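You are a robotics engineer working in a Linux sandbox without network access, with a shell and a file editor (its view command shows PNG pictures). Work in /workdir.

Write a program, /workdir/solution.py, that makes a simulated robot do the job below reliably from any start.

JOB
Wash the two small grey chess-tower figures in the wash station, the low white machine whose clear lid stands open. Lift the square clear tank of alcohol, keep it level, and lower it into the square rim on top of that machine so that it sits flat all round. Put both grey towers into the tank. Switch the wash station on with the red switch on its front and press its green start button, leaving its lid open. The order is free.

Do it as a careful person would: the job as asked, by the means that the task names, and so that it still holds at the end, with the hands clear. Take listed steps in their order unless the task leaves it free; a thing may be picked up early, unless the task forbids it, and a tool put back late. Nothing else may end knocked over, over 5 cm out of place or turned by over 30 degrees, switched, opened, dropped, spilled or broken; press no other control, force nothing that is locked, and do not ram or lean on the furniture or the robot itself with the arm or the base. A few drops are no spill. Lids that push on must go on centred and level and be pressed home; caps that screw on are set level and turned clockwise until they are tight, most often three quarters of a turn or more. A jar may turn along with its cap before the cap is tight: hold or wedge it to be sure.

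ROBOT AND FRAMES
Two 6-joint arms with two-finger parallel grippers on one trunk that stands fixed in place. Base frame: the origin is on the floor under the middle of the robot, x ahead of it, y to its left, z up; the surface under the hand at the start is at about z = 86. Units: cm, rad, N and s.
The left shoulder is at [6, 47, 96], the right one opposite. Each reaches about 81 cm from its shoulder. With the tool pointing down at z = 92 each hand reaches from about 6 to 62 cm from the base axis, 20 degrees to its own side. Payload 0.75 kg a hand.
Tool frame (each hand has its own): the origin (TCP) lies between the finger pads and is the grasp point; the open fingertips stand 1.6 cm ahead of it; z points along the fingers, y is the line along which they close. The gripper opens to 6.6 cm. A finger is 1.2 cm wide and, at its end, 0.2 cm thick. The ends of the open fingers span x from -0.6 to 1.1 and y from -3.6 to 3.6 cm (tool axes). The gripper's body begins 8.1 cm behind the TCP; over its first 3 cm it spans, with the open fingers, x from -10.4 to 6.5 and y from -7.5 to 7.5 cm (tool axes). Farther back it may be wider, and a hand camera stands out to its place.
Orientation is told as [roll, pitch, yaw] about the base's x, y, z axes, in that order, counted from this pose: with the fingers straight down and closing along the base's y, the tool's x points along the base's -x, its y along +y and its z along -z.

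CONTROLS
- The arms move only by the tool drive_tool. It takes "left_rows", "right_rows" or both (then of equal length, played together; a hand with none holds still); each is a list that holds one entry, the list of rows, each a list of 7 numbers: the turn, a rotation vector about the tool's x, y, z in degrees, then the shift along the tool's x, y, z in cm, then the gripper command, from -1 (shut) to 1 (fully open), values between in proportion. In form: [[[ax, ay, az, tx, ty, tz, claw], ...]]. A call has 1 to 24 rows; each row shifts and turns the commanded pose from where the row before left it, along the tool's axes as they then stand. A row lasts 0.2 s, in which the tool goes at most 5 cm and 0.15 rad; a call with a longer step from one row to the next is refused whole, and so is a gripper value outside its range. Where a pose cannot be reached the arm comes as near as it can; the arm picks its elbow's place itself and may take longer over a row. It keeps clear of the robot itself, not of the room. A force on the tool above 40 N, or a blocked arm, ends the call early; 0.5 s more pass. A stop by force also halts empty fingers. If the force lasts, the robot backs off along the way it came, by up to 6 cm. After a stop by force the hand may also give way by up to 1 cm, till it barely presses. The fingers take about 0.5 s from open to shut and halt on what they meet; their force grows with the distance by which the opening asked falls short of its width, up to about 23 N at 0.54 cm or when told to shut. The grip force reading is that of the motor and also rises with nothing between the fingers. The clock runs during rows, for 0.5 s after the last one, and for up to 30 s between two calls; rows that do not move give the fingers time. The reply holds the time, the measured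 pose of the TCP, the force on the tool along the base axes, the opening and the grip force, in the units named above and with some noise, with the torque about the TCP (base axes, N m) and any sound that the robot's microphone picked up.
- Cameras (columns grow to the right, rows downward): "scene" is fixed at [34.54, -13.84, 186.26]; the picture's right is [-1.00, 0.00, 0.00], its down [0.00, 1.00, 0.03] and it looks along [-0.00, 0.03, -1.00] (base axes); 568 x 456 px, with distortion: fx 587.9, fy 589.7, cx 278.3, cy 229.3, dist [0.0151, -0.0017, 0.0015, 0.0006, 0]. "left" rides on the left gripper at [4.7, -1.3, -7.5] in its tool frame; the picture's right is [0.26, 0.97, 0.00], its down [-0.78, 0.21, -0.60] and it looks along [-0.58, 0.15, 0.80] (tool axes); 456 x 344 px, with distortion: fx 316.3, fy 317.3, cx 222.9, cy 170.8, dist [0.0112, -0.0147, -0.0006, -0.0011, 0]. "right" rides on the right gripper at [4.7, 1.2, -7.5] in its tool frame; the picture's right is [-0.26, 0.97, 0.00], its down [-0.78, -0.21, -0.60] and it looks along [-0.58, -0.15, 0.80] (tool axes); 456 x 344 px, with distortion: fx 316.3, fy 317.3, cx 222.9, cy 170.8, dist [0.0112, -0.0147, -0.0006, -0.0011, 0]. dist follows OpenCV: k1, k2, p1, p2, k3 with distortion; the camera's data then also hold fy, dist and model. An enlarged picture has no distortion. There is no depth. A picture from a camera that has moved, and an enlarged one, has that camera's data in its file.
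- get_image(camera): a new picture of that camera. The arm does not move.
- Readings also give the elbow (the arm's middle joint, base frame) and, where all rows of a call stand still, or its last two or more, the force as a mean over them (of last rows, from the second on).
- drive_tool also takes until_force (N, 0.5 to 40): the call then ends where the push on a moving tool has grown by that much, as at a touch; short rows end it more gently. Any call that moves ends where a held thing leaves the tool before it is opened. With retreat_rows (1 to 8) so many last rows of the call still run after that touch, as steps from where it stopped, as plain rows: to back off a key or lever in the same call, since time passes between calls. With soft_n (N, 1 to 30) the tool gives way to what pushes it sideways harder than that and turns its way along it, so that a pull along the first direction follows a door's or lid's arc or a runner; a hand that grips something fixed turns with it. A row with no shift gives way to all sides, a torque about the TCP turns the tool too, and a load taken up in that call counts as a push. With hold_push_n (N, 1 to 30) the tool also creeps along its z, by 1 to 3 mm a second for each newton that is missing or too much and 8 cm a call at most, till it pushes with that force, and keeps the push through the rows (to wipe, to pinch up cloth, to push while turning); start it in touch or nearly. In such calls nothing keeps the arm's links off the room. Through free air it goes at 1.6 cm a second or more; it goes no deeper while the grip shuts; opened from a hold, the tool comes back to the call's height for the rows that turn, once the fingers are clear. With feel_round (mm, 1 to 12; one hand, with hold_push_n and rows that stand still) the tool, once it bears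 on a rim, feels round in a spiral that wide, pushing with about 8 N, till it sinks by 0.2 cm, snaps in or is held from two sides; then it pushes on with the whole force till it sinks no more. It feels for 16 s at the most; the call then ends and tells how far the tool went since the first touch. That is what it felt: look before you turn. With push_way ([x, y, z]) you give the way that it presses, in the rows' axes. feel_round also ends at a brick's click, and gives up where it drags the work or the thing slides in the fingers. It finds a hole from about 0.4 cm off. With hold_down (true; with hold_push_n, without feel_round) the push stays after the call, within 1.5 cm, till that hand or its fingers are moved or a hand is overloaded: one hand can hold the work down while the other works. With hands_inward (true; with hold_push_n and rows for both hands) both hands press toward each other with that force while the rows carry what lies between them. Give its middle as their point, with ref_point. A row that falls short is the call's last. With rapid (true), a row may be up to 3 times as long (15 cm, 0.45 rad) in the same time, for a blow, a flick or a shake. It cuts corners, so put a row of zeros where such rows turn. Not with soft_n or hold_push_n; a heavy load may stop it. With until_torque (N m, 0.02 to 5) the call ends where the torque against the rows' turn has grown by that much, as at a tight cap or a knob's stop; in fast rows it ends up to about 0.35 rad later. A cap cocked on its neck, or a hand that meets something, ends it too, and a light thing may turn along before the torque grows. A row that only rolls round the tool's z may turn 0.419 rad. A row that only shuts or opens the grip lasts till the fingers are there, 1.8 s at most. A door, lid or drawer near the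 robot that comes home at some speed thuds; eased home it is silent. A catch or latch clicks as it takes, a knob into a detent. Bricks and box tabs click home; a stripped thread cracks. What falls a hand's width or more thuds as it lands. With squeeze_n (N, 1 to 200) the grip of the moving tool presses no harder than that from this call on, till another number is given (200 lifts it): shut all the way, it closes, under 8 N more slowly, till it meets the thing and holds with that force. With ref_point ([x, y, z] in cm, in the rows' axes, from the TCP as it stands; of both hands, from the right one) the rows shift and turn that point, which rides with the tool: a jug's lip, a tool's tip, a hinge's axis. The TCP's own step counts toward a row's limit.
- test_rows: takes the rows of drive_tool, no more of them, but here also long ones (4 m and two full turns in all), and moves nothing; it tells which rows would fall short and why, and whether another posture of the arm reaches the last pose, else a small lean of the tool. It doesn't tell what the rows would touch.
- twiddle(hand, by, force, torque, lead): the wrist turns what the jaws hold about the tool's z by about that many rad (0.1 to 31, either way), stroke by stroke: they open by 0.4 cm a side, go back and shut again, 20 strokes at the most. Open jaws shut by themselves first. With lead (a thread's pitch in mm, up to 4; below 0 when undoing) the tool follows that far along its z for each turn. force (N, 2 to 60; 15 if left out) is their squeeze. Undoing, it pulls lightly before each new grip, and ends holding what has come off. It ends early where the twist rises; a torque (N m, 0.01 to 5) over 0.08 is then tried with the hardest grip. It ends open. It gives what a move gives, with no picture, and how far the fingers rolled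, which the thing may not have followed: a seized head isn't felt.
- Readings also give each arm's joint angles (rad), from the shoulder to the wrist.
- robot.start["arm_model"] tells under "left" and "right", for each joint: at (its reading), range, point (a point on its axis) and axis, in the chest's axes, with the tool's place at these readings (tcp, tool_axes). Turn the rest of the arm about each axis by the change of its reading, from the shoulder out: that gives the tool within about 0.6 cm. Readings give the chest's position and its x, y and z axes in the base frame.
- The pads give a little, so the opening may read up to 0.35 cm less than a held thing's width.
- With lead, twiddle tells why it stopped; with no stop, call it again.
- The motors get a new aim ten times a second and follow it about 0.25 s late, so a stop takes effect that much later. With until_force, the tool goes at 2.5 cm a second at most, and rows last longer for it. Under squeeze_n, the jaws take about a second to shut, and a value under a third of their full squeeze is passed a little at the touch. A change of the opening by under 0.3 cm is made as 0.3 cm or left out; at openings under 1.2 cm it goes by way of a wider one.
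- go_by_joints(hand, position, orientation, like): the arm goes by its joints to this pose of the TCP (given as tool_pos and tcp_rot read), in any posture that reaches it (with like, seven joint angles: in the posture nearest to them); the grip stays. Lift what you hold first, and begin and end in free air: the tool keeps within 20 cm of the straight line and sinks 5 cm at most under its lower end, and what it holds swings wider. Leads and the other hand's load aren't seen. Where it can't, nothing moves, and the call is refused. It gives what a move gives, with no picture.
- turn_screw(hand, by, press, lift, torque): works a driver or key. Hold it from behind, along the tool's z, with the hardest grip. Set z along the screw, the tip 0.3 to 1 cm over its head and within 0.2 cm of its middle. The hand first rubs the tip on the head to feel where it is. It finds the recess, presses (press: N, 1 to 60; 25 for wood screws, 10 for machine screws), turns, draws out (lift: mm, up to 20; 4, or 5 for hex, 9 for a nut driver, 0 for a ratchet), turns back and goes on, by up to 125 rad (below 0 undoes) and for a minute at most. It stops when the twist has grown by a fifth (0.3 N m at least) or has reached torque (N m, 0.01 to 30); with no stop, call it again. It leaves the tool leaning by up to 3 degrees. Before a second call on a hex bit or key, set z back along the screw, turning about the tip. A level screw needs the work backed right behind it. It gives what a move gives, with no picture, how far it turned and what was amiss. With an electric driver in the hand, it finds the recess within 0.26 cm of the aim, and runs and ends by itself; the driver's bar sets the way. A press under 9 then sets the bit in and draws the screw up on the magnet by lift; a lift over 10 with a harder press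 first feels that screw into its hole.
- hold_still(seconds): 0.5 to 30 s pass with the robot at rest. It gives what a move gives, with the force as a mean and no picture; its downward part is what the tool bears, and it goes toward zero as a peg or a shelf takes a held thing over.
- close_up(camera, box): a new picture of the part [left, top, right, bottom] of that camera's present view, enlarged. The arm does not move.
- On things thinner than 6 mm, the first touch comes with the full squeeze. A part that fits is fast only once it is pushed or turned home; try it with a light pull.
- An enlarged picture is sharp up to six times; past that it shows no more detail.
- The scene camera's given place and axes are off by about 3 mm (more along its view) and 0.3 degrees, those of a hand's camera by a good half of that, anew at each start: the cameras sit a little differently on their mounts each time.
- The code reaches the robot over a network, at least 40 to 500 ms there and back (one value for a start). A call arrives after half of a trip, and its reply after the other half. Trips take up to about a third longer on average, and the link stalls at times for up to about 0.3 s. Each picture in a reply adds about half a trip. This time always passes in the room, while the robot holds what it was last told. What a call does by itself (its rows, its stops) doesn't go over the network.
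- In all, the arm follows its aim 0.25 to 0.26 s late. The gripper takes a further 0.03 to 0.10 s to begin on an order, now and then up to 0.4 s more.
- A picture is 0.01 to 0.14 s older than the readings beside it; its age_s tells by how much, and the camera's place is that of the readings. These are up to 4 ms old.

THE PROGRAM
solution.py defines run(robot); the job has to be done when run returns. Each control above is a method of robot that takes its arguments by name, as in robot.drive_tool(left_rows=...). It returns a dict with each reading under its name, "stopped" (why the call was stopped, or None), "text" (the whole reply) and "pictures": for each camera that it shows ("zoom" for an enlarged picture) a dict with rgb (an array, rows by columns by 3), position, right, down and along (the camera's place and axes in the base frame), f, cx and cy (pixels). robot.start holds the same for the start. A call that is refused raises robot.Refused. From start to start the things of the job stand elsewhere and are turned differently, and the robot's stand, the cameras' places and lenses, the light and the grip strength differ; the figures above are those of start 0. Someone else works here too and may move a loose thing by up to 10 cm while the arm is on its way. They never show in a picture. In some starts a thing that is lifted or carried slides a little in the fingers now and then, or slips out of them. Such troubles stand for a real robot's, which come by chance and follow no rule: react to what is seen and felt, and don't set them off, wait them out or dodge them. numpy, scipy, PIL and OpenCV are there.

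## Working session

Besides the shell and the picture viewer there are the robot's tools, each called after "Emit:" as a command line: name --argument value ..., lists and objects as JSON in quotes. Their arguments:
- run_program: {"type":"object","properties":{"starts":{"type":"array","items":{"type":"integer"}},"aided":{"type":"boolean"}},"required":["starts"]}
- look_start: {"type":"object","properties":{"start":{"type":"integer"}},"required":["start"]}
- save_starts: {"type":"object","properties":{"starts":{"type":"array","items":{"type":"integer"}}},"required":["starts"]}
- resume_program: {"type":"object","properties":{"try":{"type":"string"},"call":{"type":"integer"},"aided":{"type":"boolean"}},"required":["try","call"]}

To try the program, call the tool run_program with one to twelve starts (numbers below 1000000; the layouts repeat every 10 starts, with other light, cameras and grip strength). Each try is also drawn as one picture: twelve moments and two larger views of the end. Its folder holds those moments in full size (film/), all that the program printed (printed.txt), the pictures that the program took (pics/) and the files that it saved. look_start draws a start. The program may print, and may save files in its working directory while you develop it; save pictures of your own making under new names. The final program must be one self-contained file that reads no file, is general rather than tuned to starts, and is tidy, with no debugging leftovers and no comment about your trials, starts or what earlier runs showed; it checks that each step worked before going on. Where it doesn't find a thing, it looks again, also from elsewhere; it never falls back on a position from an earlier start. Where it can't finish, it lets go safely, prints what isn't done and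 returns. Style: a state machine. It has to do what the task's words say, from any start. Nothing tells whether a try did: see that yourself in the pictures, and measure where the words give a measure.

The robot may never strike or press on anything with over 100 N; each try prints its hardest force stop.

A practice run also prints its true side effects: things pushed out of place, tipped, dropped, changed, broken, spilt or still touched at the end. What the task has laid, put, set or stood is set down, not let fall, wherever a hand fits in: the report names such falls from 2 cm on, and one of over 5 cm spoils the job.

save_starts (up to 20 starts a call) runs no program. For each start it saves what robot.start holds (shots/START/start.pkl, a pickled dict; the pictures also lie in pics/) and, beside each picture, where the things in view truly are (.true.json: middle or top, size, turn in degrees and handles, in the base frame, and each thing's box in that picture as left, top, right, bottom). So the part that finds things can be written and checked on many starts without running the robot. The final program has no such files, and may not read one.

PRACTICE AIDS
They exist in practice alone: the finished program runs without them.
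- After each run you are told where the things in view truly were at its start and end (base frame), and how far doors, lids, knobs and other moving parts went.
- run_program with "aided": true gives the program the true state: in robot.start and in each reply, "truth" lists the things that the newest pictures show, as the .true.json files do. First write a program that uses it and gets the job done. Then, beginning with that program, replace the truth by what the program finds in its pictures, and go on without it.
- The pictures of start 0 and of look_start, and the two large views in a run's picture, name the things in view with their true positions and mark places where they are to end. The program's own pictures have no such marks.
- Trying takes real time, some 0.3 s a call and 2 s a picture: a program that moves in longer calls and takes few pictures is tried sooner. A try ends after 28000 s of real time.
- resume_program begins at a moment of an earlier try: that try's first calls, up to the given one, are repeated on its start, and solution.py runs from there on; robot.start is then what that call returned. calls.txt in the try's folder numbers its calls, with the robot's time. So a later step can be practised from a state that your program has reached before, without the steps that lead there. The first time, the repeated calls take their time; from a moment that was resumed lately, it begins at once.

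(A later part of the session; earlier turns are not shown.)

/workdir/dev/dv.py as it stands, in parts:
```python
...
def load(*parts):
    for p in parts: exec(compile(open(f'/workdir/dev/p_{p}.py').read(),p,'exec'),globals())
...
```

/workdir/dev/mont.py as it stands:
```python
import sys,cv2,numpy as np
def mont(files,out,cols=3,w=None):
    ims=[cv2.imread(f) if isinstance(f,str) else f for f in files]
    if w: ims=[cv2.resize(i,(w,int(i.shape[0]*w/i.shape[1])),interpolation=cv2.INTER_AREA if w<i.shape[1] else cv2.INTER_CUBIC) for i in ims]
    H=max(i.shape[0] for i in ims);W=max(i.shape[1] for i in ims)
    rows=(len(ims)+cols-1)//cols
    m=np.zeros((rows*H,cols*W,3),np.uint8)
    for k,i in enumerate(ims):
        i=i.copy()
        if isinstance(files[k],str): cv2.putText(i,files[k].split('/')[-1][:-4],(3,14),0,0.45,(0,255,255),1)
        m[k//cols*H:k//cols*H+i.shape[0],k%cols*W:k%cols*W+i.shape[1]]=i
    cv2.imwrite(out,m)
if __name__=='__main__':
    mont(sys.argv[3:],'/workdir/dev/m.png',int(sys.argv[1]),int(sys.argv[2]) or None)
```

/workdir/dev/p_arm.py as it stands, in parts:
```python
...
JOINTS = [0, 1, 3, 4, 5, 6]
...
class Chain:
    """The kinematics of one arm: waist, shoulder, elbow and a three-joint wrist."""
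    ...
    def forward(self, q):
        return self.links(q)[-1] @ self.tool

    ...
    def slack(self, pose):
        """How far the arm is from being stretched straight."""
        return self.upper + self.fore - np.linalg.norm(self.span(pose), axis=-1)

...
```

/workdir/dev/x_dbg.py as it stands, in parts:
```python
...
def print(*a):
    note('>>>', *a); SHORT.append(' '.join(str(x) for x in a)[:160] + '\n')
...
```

View /workdir/dev/m.png

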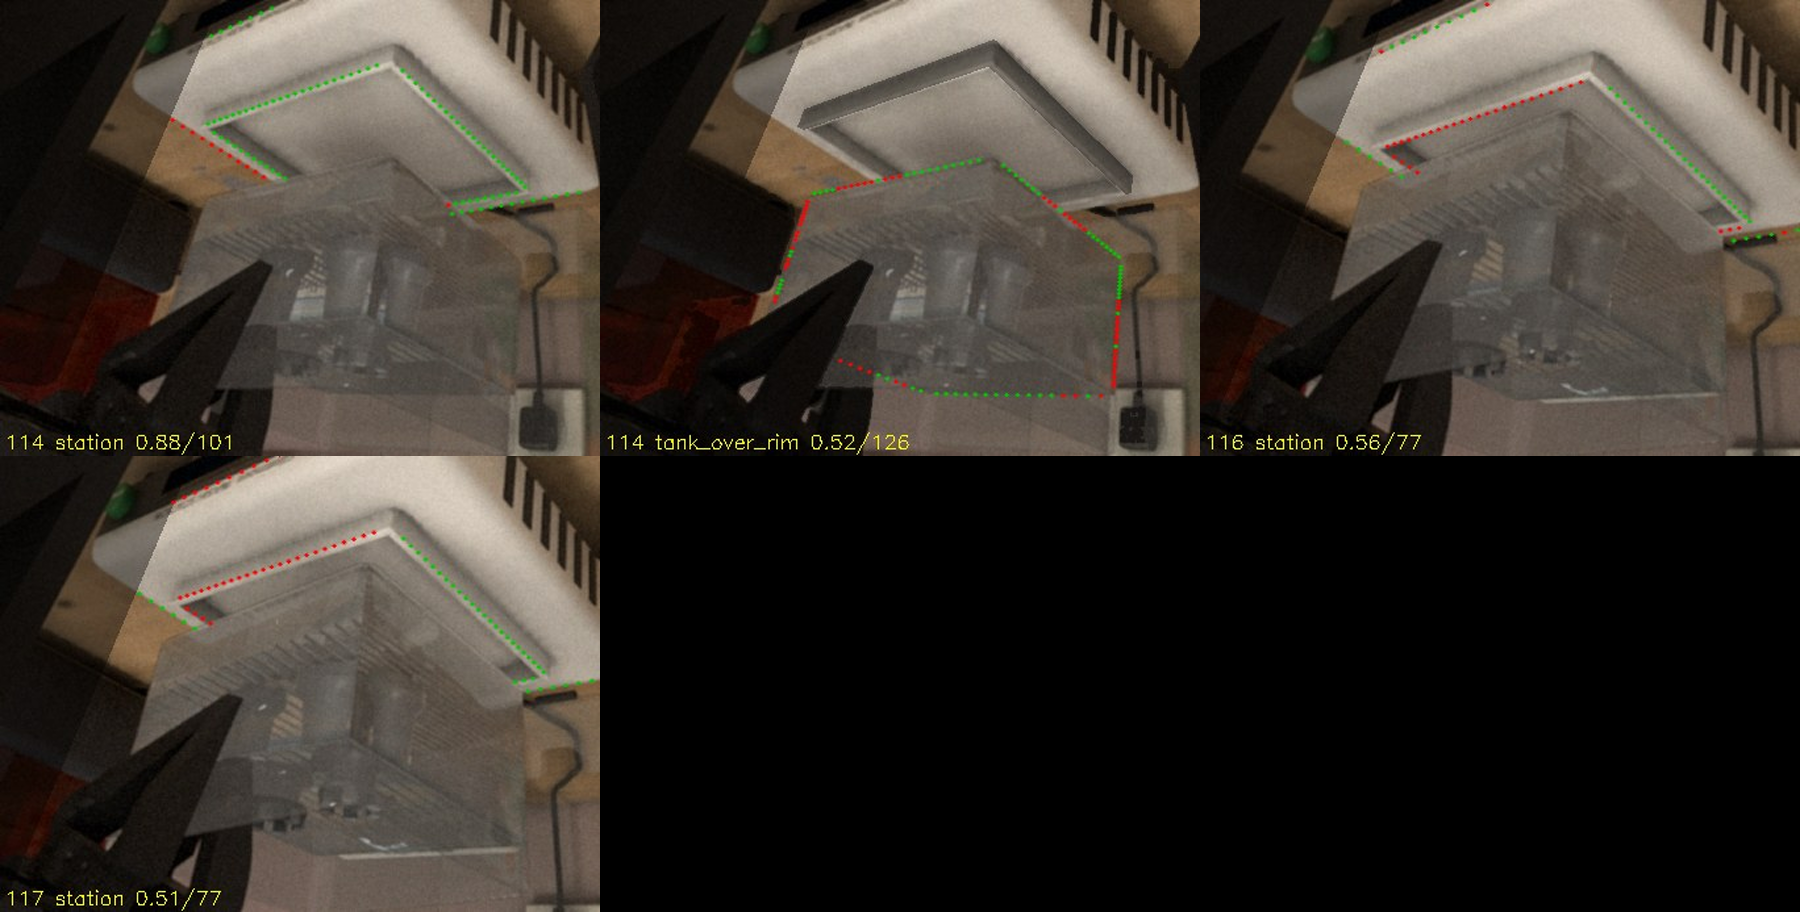

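```bash
cd /workdir/dev; cat > d7.py <<'E'
from dv import *
def jac(ch,q):
    links=ch.links(q);T=links[-1]@ch.tool
    return np.array([np.r_[np.cross(l.R@a,(T.p-l(p))/100),l.R@a] for l,p,a in zip(links,ch.points,ch.axes)]).T
def torques(run,side='right'):
    d=pickle.load(open(glob.glob(f'/workdir/runs/{run}*/log.pkl')[0],'rb'));ch=Chain(d['start'],side);out=[];q0=ch.rest
    for l in d['LOG']:
        if l.get('call')!='drive_tool' or side+'_rows' not in l['kw']:continue
        r=l['r'];q=np.array(r[side+'_joint angles'])[JOINTS];J=jac(ch,q);W=np.r_[r[side+'_contact_force'],r[side+'_ft_torque']]
        out.append((l['n'],l['tag'],J.T@W,q-q0,r[side+'_finger_gap'],W,ch.slack(ch.forward(q)),J));q0=q
    return out
if __name__=='__main__':
  for run in('014','011','008'):
    o=torques(run);t=np.array([x[2] for x in o]);ld=np.array([.35<x[4]<.6 for x in o]);ok=np.array([x[1] not in('slide','press','switch','button') for x in o])
    print(run,'free',np.percentile(t[~ld&ok],(3,97),axis=0).T.ravel(),'\n   load',np.percentile(t[ld],(0,100),axis=0).T.ravel())
  for x in torques('014'):
    if 105<x[0]<121:print(x[0],x[1][:6],'tau',x[2][:5],'dq',x[3][:3].round(3),'F',x[5][:3],'%.0f'%np.linalg.norm(x[5][:3]),'slack %.1f'%x[6])
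E
python d7.py
```

```text
014 free [-0.83  0.53 -2.81  4.65 -4.55  6.17 -0.16  0.46 -3.26  4.41 -0.06  0.06] 
   load [-1.47  1.94  2.61  9.66  1.78 12.25 -0.29  1.76 -0.71  6.85  0.22  0.35]
011 free [-1.07  0.5  -8.23  4.22 -8.94  6.26 -0.85  0.29 -2.85  4.58 -0.07  0.19] 
   load [-1.28  2.26  2.48  8.9   1.28 12.03 -0.73  2.41 -2.19  6.67  0.14  0.34]
008 free [ -1.21   0.82 -14.02   3.61 -11.15   5.07  -0.55   0.69  -3.1    4.04  -0.06   0.12] 
   load [-2.78  1.63 -0.13  9.39 -3.18 10.75 -1.97  1.98 -4.07  6.57  0.13  0.44]
106 grip_t tau [ 0.49 -2.68 -2.62 -0.07 -0.53] dq [-0.01  0.01  0.  ] F [1.9 2.5 6.3] 7 slack 16.8
107 grip_t tau [-0.31 -2.36  0.12  0.1   0.83] dq [-0.  0.  0.] F [-5.1 -3.8  5.4] 8 slack 16.8
108 lift_t tau [-1.47  5.81  9.2   1.69  3.44] dq [ 0.05  0.02 -0.13] F [-15.1 -13.  -13.7] 24 slack 14.2
109 lift_t tau [ 0.24  9.66  5.78  1.76 -0.71] dq [-0.01 -0.02 -0.1 ] F [  2.3   1.8 -22.1] 22 slack 12.2
110 lift_t tau [ 0.3   8.9   5.38  1.71 -0.64] dq [-0.   -0.02 -0.13] F [  2.4   2.  -20. ] 20 slack 10.0
111 carry_ tau [-0.27  6.35  8.77  0.49  4.53] dq [ 0.07  0.01 -0.05] F [-11.4 -11.1 -14. ] 21 slack 9.1
112 carry_ tau [ 1.94  9.2  12.25 -0.24  6.68] dq [-0.03  0.16 -0.24] F [-21.9 -16.6 -20.9] 35 slack 5.7
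113 carry_ tau [-0.14  2.61  2.17  0.15  1.24] dq [0.   0.01 0.  ] F [ 0.  -0.8 -3.1] 3 slack 5.7
115 seat_t tau [-0.56  3.82  3.42  0.09  1.25] dq [0.02 0.02 0.03] F [-2.1 -3.5 -7.2] 8 slack 6.1
118 recove tau [ 1.    9.08 12.14 -0.29  6.85] dq [ 0.01  0.01 -0.1 ] F [-21.6 -19.7 -21.1] 36 slack 4.9
119 recove tau [ 1.8   9.25 12.12  0.09  6.4 ] dq [0.01 0.01 0.08] F [-21.8 -17.3 -19.6] 34 slack 5.8
```

```bash
cd /workdir/dev && wc -l p_*.py && ls
```

```text
  290 p_arm.py
  154 p_edge.py
  168 p_geom.py
    8 p_head.py
  472 p_job.py
   61 p_panel.py
   98 p_plan.py
   53 p_room.py
  197 p_scene.py
   56 p_station.py
   76 p_tank.py
 1633 total
a1.py
a2.py
a3.py
a4.py
a5.py
a6.py
b1.py
b2.py
b3.py
b4.py
b4b.py
b5.py
build.py
c1.py
c10.py
c11.py
c12.py
c13.py
c14.py
c15.py
c16.py
c2.py
c3.py
c4.py
c5.py
c6.py
c7.py
c8.py
c9.py
d1.py
d2.py
d3.py
d4.py
d5.py
d6.py
d7.py
dv.py
e1.py
e2.py
e3.py
e4.py
e5.py
e6.py
e7.py
e8.py
e9.py
fits.pkl
fs.py
kin0.py
lib0.py
m.png
m1.png
mkrim.py
mont.py
nts.py
old
p_arm.py
p_edge.py
p_geom.py
p_head.py
p_job.py
p_panel.py
p_plan.py
p_room.py
p_scene.py
p_station.py
p_tank.py
pf.pkl
rim.pkl
rp.py
scenes0.png
scenes1.png
scenes2.png
scenes3.png
sub.py
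v0.py
x_arm.py
x_base.py
x_dbg.py
x_log.py
```

```bash
cd /workdir/dev && cat p_head.py p_geom.py p_edge.py
```

```text
from collections import Counter

import cv2
import numpy as np
from scipy.linalg import block_diag
from scipy.spatial.transform import Rotation

X, Y, Z = np.eye(3)


# ---------------------------------------------------------------- geometry

def unit(v):
    return v / np.linalg.norm(v, axis=-1, keepdims=True)


def turn(rotvec):
    """Rotation matrices of rotation vectors."""
    rotvec = np.asarray(rotvec, float)
    return Rotation.from_rotvec(rotvec.reshape(-1, 3)).as_matrix().reshape(rotvec.shape + (3,))


def about(axis, degrees):
    return turn(np.radians(degrees)[..., None] * axis)


def rotvec_of(matrix):
    return Rotation.from_matrix(matrix.reshape(-1, 3, 3)).as_rotvec().reshape(matrix.shape[:-1])


def rotated(R, v):
    return (R @ v[..., None])[..., 0]


def wrapped(angle, period):
    return (angle + period / 2) % period - period / 2


def grid(*axes):
    """All combinations of the given values, one per row."""
    return np.stack(np.meshgrid(*axes, indexing="ij"), -1).reshape(-1, len(axes)).astype(float)


class Pose:
    """A rigid frame, or an array of them: origin p (cm) and axes R (columns)."""

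    def __init__(self, p=(0, 0, 0), R=np.eye(3)):
        shape = np.broadcast_shapes(np.shape(p)[:-1], np.shape(R)[:-2])
        self.p = np.broadcast_to(p, shape + (3,)).astype(float)
        self.R = np.broadcast_to(R, shape + (3, 3)).astype(float)

    def __getitem__(self, index):
        return Pose(self.p[index], self.R[index])

    def __matmul__(self, other):
        return Pose(rotated(self.R, other.p) + self.p, self.R @ other.R)

    def __call__(self, points):
        turned = np.asarray(points, float) @ self.R.swapaxes(-1, -2)
        return turned + (self.p if np.ndim(points) == 1 else self.p[..., None, :])

    def inv(self):
        back = self.R.swapaxes(-1, -2)
        return Pose(-rotated(back, self.p), back)

    def shifted(self, by):
        return Pose(self.p + by, self.R)

    def nudged(self, x, pivot=None):
        """Turned by x[3:] about pivot (default: the origin) and shifted by x[:3], in the parent's axes."""
        pivot = self.p if pivot is None else pivot
        W = turn(x[..., 3:])
        return Pose(rotated(W, self.p - pivot) + pivot + x[..., :3], W @ self.R)

    def minus(self, other):
        """The nudge that takes other here."""
        return np.concatenate([self.p - other.p, rotvec_of(self.R @ other.R.swapaxes(-1, -2))], -1)

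    @property
    def yaw(self):
        return np.degrees(np.arctan2(self.R[..., 1, 0], self.R[..., 0, 0]))

    @property
    def tilt(self):
        return np.degrees(np.arccos(np.clip(self.R[..., 2, 2], -1, 1)))


class Box:
    """A box between two corners in the frame of pose."""

    def __init__(self, pose, low, high):
        self.pose, self.low, self.high = pose, np.array(low, float), np.array(high, float)

    def distance(self, points):
        """Negative inside."""
        local = self.pose.inv()(points)
        beyond = np.maximum(self.low - local, local - self.high)
        return np.linalg.norm(np.maximum(beyond, 0), axis=-1) + np.minimum(beyond.max(-1), 0)

    def corners(self):
        return self.pose(grid(*zip(self.low, self.high)))

    def skin(self, spacing):
        """Points spread over the faces."""
        points = grid(*(np.linspace(a, b, int(np.ceil((b - a) / spacing)) + 1) for a, b in zip(self.low, self.high)))
        return self.pose(points[((points == self.low) | (points == self.high)).any(1)])


class View:
    """A picture with its camera."""

    def __init__(self, picture):
        self.rgb = np.asarray(picture["rgb"], np.float32)
        axes = np.array([picture["right"], picture["down"], picture["along"]]).T
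        self.pose = Pose(picture["position"], Rotation.from_matrix(axes).as_matrix())
        self.f = np.array([picture["f"], picture.get("fy", picture["f"])])
        self.c = np.array([picture["cx"], picture["cy"]])
        self.dist = np.array(picture.get("dist", np.zeros(5)), float)
        self.size = np.array(self.rgb.shape[1::-1])
        self.free = np.ones(self.rgb.shape[:2], np.uint8)

    def distort(self, n):
        k1, k2, p1, p2, _ = self.dist
        x, y = n[..., 0], n[..., 1]
        r = np.minimum(x * x + y * y, 1.5)
        g = 1 + k1 * r + k2 * r * r
        return np.stack([x * g + 2 * p1 * x * y + p2 * (r + 2 * x * x),
                         y * g + p1 * (r + 2 * y * y) + 2 * p2 * x * y], -1)

    def pixels(self, local):
        """Pixels of points given in the camera's own axes."""
        n = np.clip(local[..., :2] / np.maximum(local[..., 2:], 0.3), -20, 20)
        return self.distort(n) * self.f + self.c

    def project(self, points):
        return self.pixels(self.pose.inv()(points))

    def rays(self, pixels):
        n = (np.asarray(pixels, float) - self.c) / self.f
        n = 2 * n - self.distort(n)
        return unit(np.concatenate([n, np.ones_like(n[..., :1])], -1)) @ self.pose.R.T

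    def on_plane(self, pixels, z):
        d = self.rays(pixels)
        return self.pose.p + d * (z - self.pose.p[2]) / d[..., 2:]

    def sample(self, image, pixels, outside=0):
        flat = np.asarray(pixels, np.float32).reshape(-1, 1, 2)
        columns = 1024
        padded = np.resize(flat, (-(-len(flat) // columns) * columns, 1, 2)).reshape(-1, columns, 2)
        values = cv2.remap(image, padded, None, cv2.INTER_LINEAR, borderValue=outside)
        return values.reshape(-1, *image.shape[2:])[:len(flat)].reshape(pixels.shape[:-1] + image.shape[2:])

    def sees(self, pixels):
        return self.sample(self.free, pixels) > 0

    def scale_at(self, point):
        """Pixels per cm."""
        return self.f[0] / np.linalg.norm(point - self.pose.p)

    def box_round(self, points):
        pixels = self.project(points)
        low = np.clip(pixels.min(0), 0, self.size - 30)
        return [int(edge) for edge in (*low, *np.clip(pixels.max(0), low + 30, self.size))]

    def hide(self, points, margin=0):
        """Marks the outline of these points (base frame) as hidden."""
        hull = cv2.convexHull(np.int32(self.project(points)))
        cv2.fillConvexPoly(self.free, hull, 0)
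        if margin:
            cv2.polylines(self.free, [hull], True, 0, int(2 * margin))


def photo(robot, camera, box=None):
    reply = robot.close_up(camera=camera, box=box) if box else robot.get_image(camera=camera)
    return View(reply["pictures"]["zoom" if box else camera])


# ---------------------------------------------------------------- fitting edge models to pictures

class Edges:
    """Points on a model's edges, each with its edge's direction and the side on which the picture is brighter."""

    def __init__(self):
        self.points, self.along, self.bright = np.zeros((3, 0, 3))

    def add(self, points, along, bright, keep=True):
        points, along, bright, keep = np.broadcast_arrays(points, along, bright, np.reshape(keep, (-1, 1)))
        keep = keep[:, 0]
        self.points = np.vstack([self.points, points[keep]])
        self.along = np.vstack([self.along, unit(along[keep])])
        self.bright = np.vstack([self.bright, unit(bright[keep])])
        return self

    def line(self, middle, half, bright, count=24, keep=None):
        points = np.linspace(middle - half, middle + half, count)
        return self.add(points, half, bright, keep(points) if keep else True)

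    def past(self, box, eye):
        """Those that the box does not screen from eye."""
        way = self.points[:, None] + unit(eye - self.points)[:, None] * np.arange(0.8, 25, 0.5)[:, None]
        return Edges().add(self.points, self.along, self.bright, box.distance(way).min(1) > 0)

    def seen(self, view, pose):
        """Pixels of the points and unit normals toward the bright side, for the model at pose."""
        pixels = view.project(pose(self.points))
        t = unit(view.project(pose(self.points + 0.05 * self.along)) - pixels + 1e-9)
        normals = np.stack([-t[:, 1], t[:, 0]], -1)
        side = view.project(pose(self.points + 0.05 * self.bright)) - pixels
        return pixels, normals * np.where((side * normals).sum(1) < 0, -1, 1)[:, None]


def outline(pieces, eye, count=70):
    """The outline, seen from eye, of a dark body made of convex pieces (each given by points on its skin)."""
    points = np.vstack(pieces)
    axes = Rotation.align_vectors([points.mean(0) - eye], [Z])[0].as_matrix()
    local = (points - eye) @ axes
    flat = local[:, :2] / local[:, 2:]
    scale = 480 / np.ptp(flat, axis=0).max()
    corner = flat.min(0) - 10 / scale
    dots = (flat - corner) * scale
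    mask = np.zeros((500, 500), np.uint8)
    for piece in np.split(dots, np.cumsum([len(p) for p in pieces])[:-1]):
        cv2.fillConvexPoly(mask, cv2.convexHull(np.int32(piece + 0.5)), 1)
    border = max(cv2.findContours(mask, cv2.RETR_EXTERNAL, cv2.CHAIN_APPROX_NONE)[0], key=len)[:, 0]
    k = np.linspace(0, len(border), count, endpoint=False).astype(int)
    along = np.c_[border[(k + 8) % len(border)] - border[k - 8], np.zeros(count)]
    depth = local[np.linalg.norm(border[k, None] - dots, axis=-1).argmin(1), 2:]
    lifted = eye + depth * np.c_[border[k] / scale + corner, np.ones(count)] @ axes.T
    return Edges().add(lifted, along @ axes.T, np.cross(Z, along) @ axes.T)


def blurred(image, sigma):
    return cv2.GaussianBlur(image, (0, 0), sigma)


def spread_of(xy, z, tilt, yaw):
    """How far a pose may be off, from cm and degrees."""
    return np.r_[xy, xy, z, np.radians([tilt, tilt, yaw])]


class Sight:
    """A model as one picture shows it. model gives its Edges for an eye; a rise of clear in image is a sure edge.
    frame tells how the model rides on the pose that is sought."""

    def __init__(self, view, image, model, clear, frame=lambda pose: pose):
        self.view, self.image, self.model, self.clear, self.frame = view, image, model, clear, frame

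    def edges(self, pose):
        """The edges, their pixels and their normals."""
        edges = self.model(self.frame(pose).inv()(self.view.pose.p))
        return edges, *edges.seen(self.view, self.frame(pose))

    def contrast(self, pose, poses, span, unseen=0.3):
        """From -1 to 1 for each of the poses near pose: how the image rises across the edges, span pixels each way."""
        view, soft = self.view, blurred(self.image, span / 2)
        edges, _, normals = self.edges(pose)
        pixels = view.pixels((view.pose.inv() @ self.frame(poses))(edges.points))
        a, b = pixels + span * normals, pixels - span * normals
        step = np.clip((view.sample(soft, a) - view.sample(soft, b)) / self.clear, -1, 1)
        return np.where(view.sees(a) & view.sees(b), step, unseen).mean(-1)

    def locate(self, pose, reach):
        """Finds, for each edge point, the steepest rise within reach pixels of it."""
        self.found, pixels, self.normals = self.edges(pose)
        steps = np.arange(-reach - 1.5, reach + 1.51, 0.25)
        probes = pixels[:, None] + self.normals[:, None] * steps[:, None]
        t = np.stack([self.normals[:, 1], -self.normals[:, 0]], -1)[:, None]
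        profile = np.mean([self.view.sample(self.image, probes + k * t) for k in (-3, -1.5, 0, 1.5, 3)], 0)
        slope, steps = profile[:, 4:] - profile[:, :-4], steps[2:-2]
        peaks = (slope >= np.roll(slope, 1, 1)) & (slope >= np.roll(slope, -1, 1)) & (np.abs(steps) <= reach)
        k = (peaks * slope * (1 - 0.6 * (steps / reach) ** 2)).argmax(1)[:, None]
        rows = np.arange(len(pixels))[:, None]
        near = np.clip(k + np.arange(-4, 5), 0, len(steps) - 1)
        mass = np.maximum(slope[rows, near] - 0.7 * slope[rows, k], 0) + 1e-9
        self.pixels = pixels + self.normals * ((mass * steps[near]).sum(1) / mass.sum(1))[:, None]
        self.visible = self.view.sees(probes[:, 0]) & self.view.sees(probes[:, -1])
        self.weight = np.clip((peaks * slope)[rows, k][:, 0] / self.clear - 0.3, 0, 1) * self.visible

    def misses(self, poses):
        return ((self.view.project(self.frame(poses)(self.found.points)) - self.pixels) * self.normals).sum(-1)


def search(sights, pose, spread, pivot, spans, seed):
    """A shrinking random search for the pose with the most contrast."""
    rng = np.random.default_rng(seed)
    mean, cov = np.zeros(6), np.eye(6)
    for span in np.repeat(spans, 2):
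        x = rng.multivariate_normal(mean, cov, 400)
        score = np.mean([sight.contrast(pose, pose.nudged(x * spread, pivot), span) for sight in sights], 0)
        best = x[np.argsort(0.004 * (x ** 2).sum(1) - score)[:30]]
        mean, cov = best.mean(0), 1.5 * np.cov(best.T) + 0.1 * cov
    return pose.nudged(mean * spread, pivot)


class Fit:
    """Least squares on the edges found near a model's, held to a prior pose by its spread about pivot."""

    def __init__(self, sights, pose, prior, spread, pivot, reaches):
        x = pose.minus(prior)
        x[:3] = pose.p - prior.nudged(x * [0, 0, 0, 1, 1, 1], pivot).p
        for reach in reaches:
            for sight in sights:
                sight.locate(pose, reach)
            weight = np.concatenate([sight.weight for sight in sights])
            for _ in range(4):
                trials = prior.nudged(x + 1e-4 * np.eye(7, 6, -1), pivot)
                misses = np.hstack([sight.misses(trials) for sight in sights])
                slopes = (misses[1:] - misses[0]) / 1e-4
                w = weight / (1 + (misses[0] / (0.3 * reach)) ** 2) ** 2 / 4
                stiffness = slopes * w @ slopes.T + np.diag(spread ** -2.0)
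                x = x - np.linalg.solve(stiffness, slopes @ (w * misses[0]) + x / spread ** 2)
            pose = prior.nudged(x, pivot)
        self.pose, self.miss, self.doubt = pose, misses[0], np.linalg.inv(stiffness)
        self.sights = sights
        self.visible = np.concatenate([sight.visible for sight in sights])
        self.hit = (weight > 0.5) & (np.abs(self.miss) < reaches[-1] / 2)
        self.share = self.hit.sum() / max(self.visible.sum(), 1)


def best_fit(rough, sights, guess, spread, pivot, spans, reaches, enough=0.9, tries=4):
    """The best of some fits, each from a coarse search in the rough sights."""
    best = None
    for seed in range(tries):
        fit = Fit(sights, search(rough, guess, spread, pivot, spans, seed), guess, 2 * spread, pivot, reaches)
        if best is None or fit.hit.sum() > best.hit.sum():
            best = fit
        if best.share > enough:
            break
    return best
```

```bash
cd /workdir/dev && cat p_station.py p_arm.py p_room.py
```

```text
# ---------------------------------------------------------------- the wash station
# Its frame: origin in the middle of the seat, x from front to back, z up.

BODY_HALF, BODY_HEIGHT = 10.5, 6.0
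ROUND_RADIUS, ROUND_LEVEL = 1.55, -1.15
RIM_OUT, RIM_IN, RIM_HEIGHT = 7.08, 6.71, 1.2
PANEL_FRONT, PANEL_HALF, PANEL_TOP = 10.72, 9.68, -1.25
SIDES = [X, Y, -X, -Y]


def station_outline(eye):
    """The white body's outline as seen from eye."""
    def past_the_rim(points):
        crossing = points + (eye - points) * ((RIM_HEIGHT - points[:, 2]) / (eye[2] - points[:, 2]))[:, None]
        return np.abs(crossing[:, :2]).max(1) > RIM_OUT + 0.6

    edges = Edges()
    for out in SIDES:
        half = np.cross(Z, out) * (BODY_HALF - 1.6)
        if eye @ out < BODY_HALF:
            axis = out * (BODY_HALF - ROUND_RADIUS) + Z * ROUND_LEVEL
            u, v = (eye - axis) @ out, (eye - axis) @ Z
            angle = np.arctan2(v, u) - np.arccos(ROUND_RADIUS / np.hypot(u, v))
            normal = out * np.cos(angle) + Z * np.sin(angle)
            edges.line(axis + ROUND_RADIUS * normal, half, -normal, keep=past_the_rim)
        elif out[0] < 0:
            edges.line(out * PANEL_FRONT + Z * PANEL_TOP, half, Z)
            for side in (Y, -Y) * int(-eye[0] - PANEL_FRONT > 0.25 * eye[2]):
                edges.line(out * PANEL_FRONT + side * PANEL_HALF + Z * (PANEL_TOP - 1.5), Z, side, 5)
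    return edges


def station_edges(eye):
    """The outline and the edges of the rim's bright top."""
    edges = station_outline(eye)
    for out in SIDES:
        half = np.cross(Z, out) * (RIM_IN - 0.5)
        outside = eye @ out > RIM_OUT
        if outside:
            edges.line(out * RIM_OUT + Z * RIM_HEIGHT, half, -out)
        if not outside or eye @ out - RIM_OUT < 0.7 * eye[2]:
            edges.line(out * RIM_IN + Z * RIM_HEIGHT, half, out)
    return edges


def fit_station(view, guess, spread, pivot, scale=1.0, screen=None):
    """screen is a box, in the station's frame, that hides a part of it."""
    def shown(model):
        return lambda eye: model(eye).past(screen, eye) if screen else model(eye)

    white = view.rgb[..., 1:].mean(2)
    rough = [Sight(view, np.log(view.rgb[..., 2] + 12), shown(station_outline), 0.35)]
    fine = Sight(view, blurred(white / np.percentile(white, 98), 0.7), shown(station_edges), 0.012)
    return best_fit(rough, [fine], guess, spread, pivot, scale * np.array([20, 12, 7, 4, 2.5]), (6, 4, 3, 2, 2))


# ---------------------------------------------------------------- the arms

DOWN = np.diag([-1.0, 1.0, -1.0])
JOINTS = [0, 1, 3, 4, 5, 6]
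FULL_GAP, FINGERTIP = 6.6, 1.6
HAND_PARTS = [Box(Pose(), (-3.0, -7.5, -11.0), (3.0, 7.5, -8.1)),      # the fingers' rail
              Box(Pose(), (-10.4, -2.5, -13.0), (-3.0, 2.5, -8.1)),    # the bracket
              Box(Pose(), (3.0, -2.5, -10.0), (6.5, 2.5, -7.0))]       # the camera
HAND_SKIN = np.vstack([part.skin(2.6) for part in HAND_PARTS])
LINK_RADIUS = 3.8
JOINT_PLAY = np.array([0.002, 0.013, 0.005, 0, 0.004, 0])       # rad by which friction holds each joint back
NOTHING = np.zeros((0, 3))


class Trouble(Exception):
    """A step could not be done as planned."""


def finger_points(gap, side):
    """Points on the edges of one finger (tool axes); it tapers from the rail to its tip."""
    s, x, y = grid(np.linspace(0, 1, 7), (-1, 1), (0, 1)).T
    return np.c_[0.25 * (1 - s) + x * (0.8 + 1.2 * s), side * (gap / 2 + y * (0.3 + 3.7 * s)), FINGERTIP - 8.6 * s]


def hide_fingers(view, tool, gap):
    """Masks the fingers in a picture of their own hand's camera."""
    for side in (1, -1):
        points = finger_points(gap, side)
        view.hide(tool(np.vstack([points[points[:, 2] > -5], (1.5, side * (gap / 2 + 6), -1.5)])), 0.03 * view.f[0])


class Chain:
    """The kinematics of one arm: waist, shoulder, elbow and a three-joint wrist."""

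    def __init__(self, start, side):
        model = start["arm_model"][side]
        chest = Pose(start["chest position"], Rotation.from_matrix(np.array(start["chest axes"]).T).as_matrix())
        self.rest = np.array(model["at"])[JOINTS]
        self.low, self.high = np.array(model["range"])[JOINTS].T
        self.points = chest(np.array(model["point"])[JOINTS])
        self.axes = unit(np.array(model["axis"])[JOINTS] @ chest.R.T)
        self.tool = chest @ Pose(model["tcp"], Rotation.from_matrix(np.array(model["tool_axes"]).T).as_matrix())
        self.shoulder, self.elbow, self.wrist = self.points[[1, 2, 4]]
        self.upper, self.fore = np.linalg.norm([self.elbow - self.shoulder, self.wrist - self.elbow], axis=1)

    def links(self, q):
        """How each link has moved from where the model shows it."""
        frames = [Pose()]
        for k, (point, axis) in enumerate(zip(self.points, self.axes)):
            W = turn(axis * (q[..., k, None] - self.rest[k]))
            frames.append(frames[-1] @ Pose(point - W @ point, W))
        return frames[1:]

    def forward(self, q):
        return self.links(q)[-1] @ self.tool

    def bones(self, q):
        """Points along the middle of the links, from the shoulder to the hand."""
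        links = self.links(q)
        return np.concatenate([links[1](np.linspace(self.shoulder, self.elbow, 6)),
                               links[2](np.linspace(self.elbow, self.wrist, 11)),
                               links[5](np.linspace(self.wrist, self.tool(-12 * Z), 4))], -2)

    def span(self, pose):
        """From the shoulder to the wrist."""
        return pose(self.tool.inv()(self.wrist)) - self.shoulder

    def slack(self, pose):
        """How far the arm is from being stretched straight."""
        return self.upper + self.fore - np.linalg.norm(self.span(pose), axis=-1)

    def bends(self, span):
        a, b, d = self.upper, self.fore, np.linalg.norm(span, axis=-1)
        at_shoulder = np.arccos(np.clip((a * a + d * d - b * b) / (2 * a * d), -1, 1))
        at_elbow = np.arccos(np.clip((a * a + b * b - d * d) / (2 * a * b), -1, 1))
        heading, rise = np.arctan2(span[..., 1], span[..., 0]), np.arcsin(span[..., 2] / d)
        return np.stack([self.axes[0, 2] * heading, -rise - at_shoulder, -at_elbow], -1)

    def solve(self, pose):
        """Joint angles for a pose, with the elbow up."""
        q = np.broadcast_to(self.rest, pose.p.shape[:-1] + (6,)).copy()
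        q[..., :3] += self.bends(self.span(pose)) - self.bends(self.wrist - self.shoulder)
        roll, pitch = self.axes[3:5]
        basis = np.c_[roll, pitch, np.cross(roll, pitch)]
        M = basis.T @ (self.links(q)[2].inv() @ pose @ self.tool.inv()).R @ turn(pitch * self.rest[4]) @ basis
        q[..., 3] += np.arctan2(M[..., 1, 0], -M[..., 2, 0])
        q[..., 4] = np.arccos(np.clip(M[..., 0, 0], -1, 1))
        q[..., 5] += np.arctan2(M[..., 0, 1], M[..., 0, 2])
        return wrapped(q, 2 * np.pi)

    def leeway(self, q):
        """How far (rad) the joints are from their ends, and the wrist from being straight."""
        return np.minimum(np.minimum(q - self.low, self.high - q).min(-1), q[..., 4] - 0.3)


def between(a, b, step, degrees):
    """Evenly spaced poses after a, up to b."""
    d = b.minus(a)
    n = int(max(1, np.ceil(np.linalg.norm(d[:3]) / step), np.ceil(np.degrees(np.linalg.norm(d[3:])) / degrees)))
    return [a.nudged(d * k / n) for k in range(1, n + 1)]


class Drift:
    """The nudge from the motors' reading of the tool to its true pose, learnt from sightings: a Gaussian process
    over the arm's postures, made of offsets in the joints, the base and the tool, of sag, and of a local rest."""

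    JOINT_DOUBT = np.radians([1, 1, 1.5, 4, 3, 2.5])
    LOCAL_DOUBT = np.diag(spread_of(0.35, 0.35, 1.2, 1.2) ** 2)
    LEAST_DOUBT = np.diag(spread_of(0.15, 0.15, 0.5, 0.5) ** 2)

    def __init__(self, chain):
        self.chain = chain
        self.postures, self.errors, self.doubts = [], [], []

    def causes(self, q):
        """A column for each cause: the nudge that a likely amount of it makes."""
        links = self.chain.links(q)
        tool = links[-1] @ self.chain.tool
        columns = []
        for link, point, axis, doubt in zip(links, self.chain.points, self.chain.axes, self.JOINT_DOUBT):
            axis = link.R @ axis
            columns.append(doubt * np.concatenate([np.cross(axis, tool.p - link(point)), axis], -1))
        columns += [0.5 * column * column[..., 2:3] for column in columns[1:3]]
        shifts = [1.0 * axis + 0 * tool.p for axis in (X, Y, Z)] + [0.4 * tool.R[..., k] for k in range(3)]
        return np.stack(columns + [np.concatenate([shift, 0 * shift], -1) for shift in shifts], -1)

    def kinship(self, q):
        """The covariance of the error at q with those at the postures of the sightings."""
        apart = (q[..., None, :] - self.postures)[..., :5] / 0.45
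        local = np.exp(-0.5 * (apart ** 2).sum(-1))[..., None, :, None] * self.LOCAL_DOUBT[:, None]
        return self.causes(q) @ self.seen_causes.T + local.reshape(*q.shape, -1)

    def learn(self, q, error, doubt):
        self.postures.append(q)
        self.errors.append(error)
        self.doubts.append(doubt + self.LEAST_DOUBT)
        postures = np.array(self.postures)
        self.seen_causes = np.vstack(self.causes(postures))
        self.weights = np.linalg.solve(np.vstack(self.kinship(postures)) + block_diag(*self.doubts), np.hstack(self.errors))

    def at(self, q):
        return self.kinship(q) @ self.weights if self.postures else 0 * q


class Arm:
    """One arm. Its methods take true poses in the base frame. reading, aim and command are in the motors' terms;
    the command leads the aim by the joints' play."""

    def __init__(self, robot, side, room):
        self.robot, self.side, self.room = robot, side, room
        self.chain = Chain(robot.start, side)
        self.drift = Drift(self.chain)
        self.opening = FULL_GAP
        self.load = NOTHING
        self.take(robot.start)
        self.aim, self.command, self.way = self.reading, self.reading, np.zeros(6)
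        self.camera = View(robot.start["pictures"][side])
        self.camera.pose = self.reading.inv() @ self.camera.pose

    def take(self, reply):
        turned = Rotation.from_euler("xyz", reply[self.side + "_tcp_rot"]).as_matrix()
        self.reading = Pose(reply[self.side + "_tool_pos"], turned @ DOWN)
        self.q = np.array(reply[self.side + "_joint angles"])[JOINTS]
        self.gap = reply[self.side + "_finger_gap"]
        self.heard = str(reply.get("heard", ""))

    @property
    def pose(self):
        return self.reading.nudged(self.drift.at(self.q))

    def posture(self, poses):
        return self.chain.solve(poses.nudged(-self.drift.at(self.chain.solve(poses))))

    def look(self, points=None):
        """A picture of the hand's camera, enlarged round the points if there are any."""
        pose = self.pose
        view = photo(self.robot, self.side, None if points is None else self.camera.box_round(pose.inv()(points)))
        view.pose = pose @ self.reading.inv() @ view.pose
        hide_fingers(view, pose, self.gap)
        return view

    def looking(self, eye, target, pixel=(225, 150)):
        """The tool's pose that puts the camera at eye, with the target at that pixel."""
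        toward = unit(target - eye)
        R = Rotation.align_vectors([toward, unit(np.cross(Z, toward))], [self.camera.rays(pixel), Y], [np.inf, 1])[0]
        return Pose(eye - R.apply(self.camera.pose.p), R.as_matrix())

    def learn(self, known, fit):
        """Learns the drift from a fit, made about the TCP, of a thing whose pose is known."""
        self.drift.learn(self.q, (known @ fit.pose.inv() @ self.pose).minus(self.reading), fit.doubt)

    def hide(self, view):
        """Masks the arm in another camera's picture."""
        pose, bones = self.pose, self.chain.bones(self.q)
        for part in [part.corners() for part in HAND_PARTS] + [finger_points(self.gap, side) for side in (1, -1)]:
            view.hide(pose(part), 0.8 * view.scale_at(pose.p))
        for ends in zip(bones, bones[1:]):
            view.hide((np.array(ends)[:, None] + 4.5 * np.r_[np.eye(3), -np.eye(3)]).reshape(-1, 3))

    def clearance(self, q, gap=None, ignore=()):
        """The least distance of the arm, the hand and its load from the room's things."""
        gap = max(self.opening, self.gap) if gap is None else gap
        error = self.drift.at(q)
        points = np.vstack([HAND_SKIN, finger_points(gap, 1), finger_points(gap, -1), self.load])
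        hand = self.room.distance(self.chain.forward(q).nudged(error)(points), ignore).min(-1)
        links = self.room.distance(self.chain.bones(q) + 0.7 * error[..., None, :3], ignore).min(-1)
        return np.minimum(hand, links - LINK_RADIUS)

    def rows_to(self, aim):
        q = self.chain.solve(aim)
        self.way = np.clip(self.way + wrapped(q - self.chain.solve(self.aim), 2 * np.pi) / 0.001, -1, 1)
        self.aim = aim
        lead = self.chain.forward(q + JOINT_PLAY * self.way).minus(self.chain.forward(q))
        claw = float(np.clip(2 * self.opening / FULL_GAP - 1, -1, 1))
        rows = []
        for command in between(self.command, aim.nudged(lead), 4.8, 8.4):
            step, self.command = self.command.inv() @ command, command
            rows.append([*np.degrees(rotvec_of(step.R)).tolist(), *step.p.tolist(), claw])
        return rows

    def drive(self, aims):
        """Goes through the aims. Tells whether it got to the last."""
        rows = [row for aim in aims for row in self.rows_to(aim)]
        for first in range(0, len(rows), 24):
            reply = self.robot.drive_tool(**{self.side + "_rows": [rows[first:first + 24]]})
            self.take(reply)
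            if reply["stopped"] or "out of reach" in reply["text"]:
                self.aim, self.command, self.way = self.reading, self.reading, np.zeros(6)
                return False
        return True

    def push(self, nudge, step=1.0, degrees=3.0):
        """Moves the command on a straight line, by a nudge or a shift."""
        nudge = np.r_[nudge, np.zeros(6 - len(nudge))]
        return self.drive(between(self.aim, self.aim.nudged(nudge), step, degrees))

    def miss(self, goal):
        return np.linalg.norm(goal.minus(self.pose) * [1, 1, 0.7, 10, 10, 10])

    def reach(self, goal, within=0.2, tries=4, **pace):
        """Goes straight to goal and makes up for the soft joints' lag. Tells whether it came near."""
        for _ in range(tries):
            if self.miss(goal) < within or not self.push(goal.minus(self.pose), **pace):
                break
        return self.miss(goal) < max(0.8, 2 * within)

    def back_off(self, distance):
        self.push(-distance * self.pose.R[:, 2], 1.5)

    def set_fingers(self, opening):
        self.opening = opening
        self.drive([self.aim] * 3)

    def route(self, goal):
        """Joint angles along the flattest arc to goal that keeps clear of the room."""
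        a, b = self.chain.solve(self.aim), self.posture(goal)
        s = np.linspace(0, 1, 33)[:, None]
        bows = grid((0, -0.3, 0.3), (0, -0.15, -0.3, -0.5, -0.8), (0, -0.3, 0.3, 0.6), (0,), (0, -0.5), (0,))
        ends = self.clearance(np.array([a, b]))
        wanted = np.minimum(3.0, np.minimum(ends[0] + 8 * s[:, 0], ends[1] + 8 * (1 - s[:, 0])) - 0.2)
        best, best_spare = None, -np.inf
        for bow in sorted(bows, key=np.linalg.norm):
            q = np.clip(a + (b - a) * s + bow * np.sin(np.pi * s), self.chain.low + 0.03, self.chain.high - 0.03)
            slack = self.chain.slack(self.chain.forward(q))
            if slack.min() < min(slack[0], slack[-1], 8) - 0.5:
                continue
            spare = (self.clearance(q) - wanted).min()
            if spare > best_spare:
                best, best_spare = q, spare
            if spare >= 0:
                break
        if best_spare < -1.5:
            raise Trouble(f"the {self.side} arm has no free way")
        return best

    def travel(self, goal):
        """Goes to goal through free air."""
        for _ in range(3):
            aims, last = [], self.aim
            poses = self.chain.forward(self.route(goal))
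            for k in range(1, 33):
                ahead = poses[min(k + 1, 32)].minus(last)
                if k == 32 or np.linalg.norm(ahead[:3]) > 3.0 or np.linalg.norm(ahead[3:]) > 0.13:
                    aims += between(last, poses[k], 3.0, 7.5)
                    last = poses[k]
            if self.drive(aims):
                return
        raise Trouble(f"the {self.side} arm is held up on its way")


# ---------------------------------------------------------------- the room

TABLE = 86.0
TANK_HALF, TANK_HEIGHT, TANK_GRID = 6.5, 10.0, 2.55
TANK = Box(Pose(), (-TANK_HALF, -TANK_HALF, 0), (TANK_HALF, TANK_HALF, TANK_HEIGHT))
TOWER = Box(Pose(), (-1.4, -1.4, 0), (1.4, 1.4, 5.3))


class Room:
    """The things that the arms keep clear of, as named lists of boxes above the table."""

    def __init__(self):
        self.things = {}

    def distance(self, points, ignore=()):
        least = points[..., 2] - (-np.inf if "table" in ignore else TABLE)
        for name, boxes in self.things.items():
            for box in boxes * (name not in ignore):
                least = np.minimum(least, box.distance(points))
        return least

    def height_above(self, points):
        """How far the points can sink before one of them meets something."""
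        drops = np.arange(0, 60, 0.25)
        return drops[(self.distance(points - drops[:, None, None] * Z).min(1) < 0).argmax()]

    def hide(self, view, *names):
        for name in names:
            for box in self.things.get(name, []):
                view.hide(box.corners())


def station_boxes(station):
    """The body, the rim and the controls."""
    return [Box(station, (-BODY_HALF, -BODY_HALF, -BODY_HEIGHT), (BODY_HALF, BODY_HALF, 0)),
            Box(station, (-RIM_OUT, -RIM_OUT, 0), (RIM_OUT, RIM_OUT, RIM_HEIGHT)),
            Box(station, (-12.4, -9, -4), (-BODY_HALF, 9, -2))]


def lid_boxes(station):
    return [Box(station, (BODY_HALF, -BODY_HALF, 0), (25, BODY_HALF, 24))]


def machine_boxes(body):
    """The body, the handle and the controls."""
    return [body, Box(body.pose, (-14, -4.5, 9.5), (-10, 4.5, 15.5)), Box(body.pose, (-12.4, -9.5, 2), (-10, 9.5, 4.2))]


def tank_boxes(tank):
    """The four walls."""
    return [Box(tank @ Pose(R=about(Z, 90 * k)), (TANK_HALF - 0.3, -TANK_HALF, 0), TANK.high) for k in range(4)]
```

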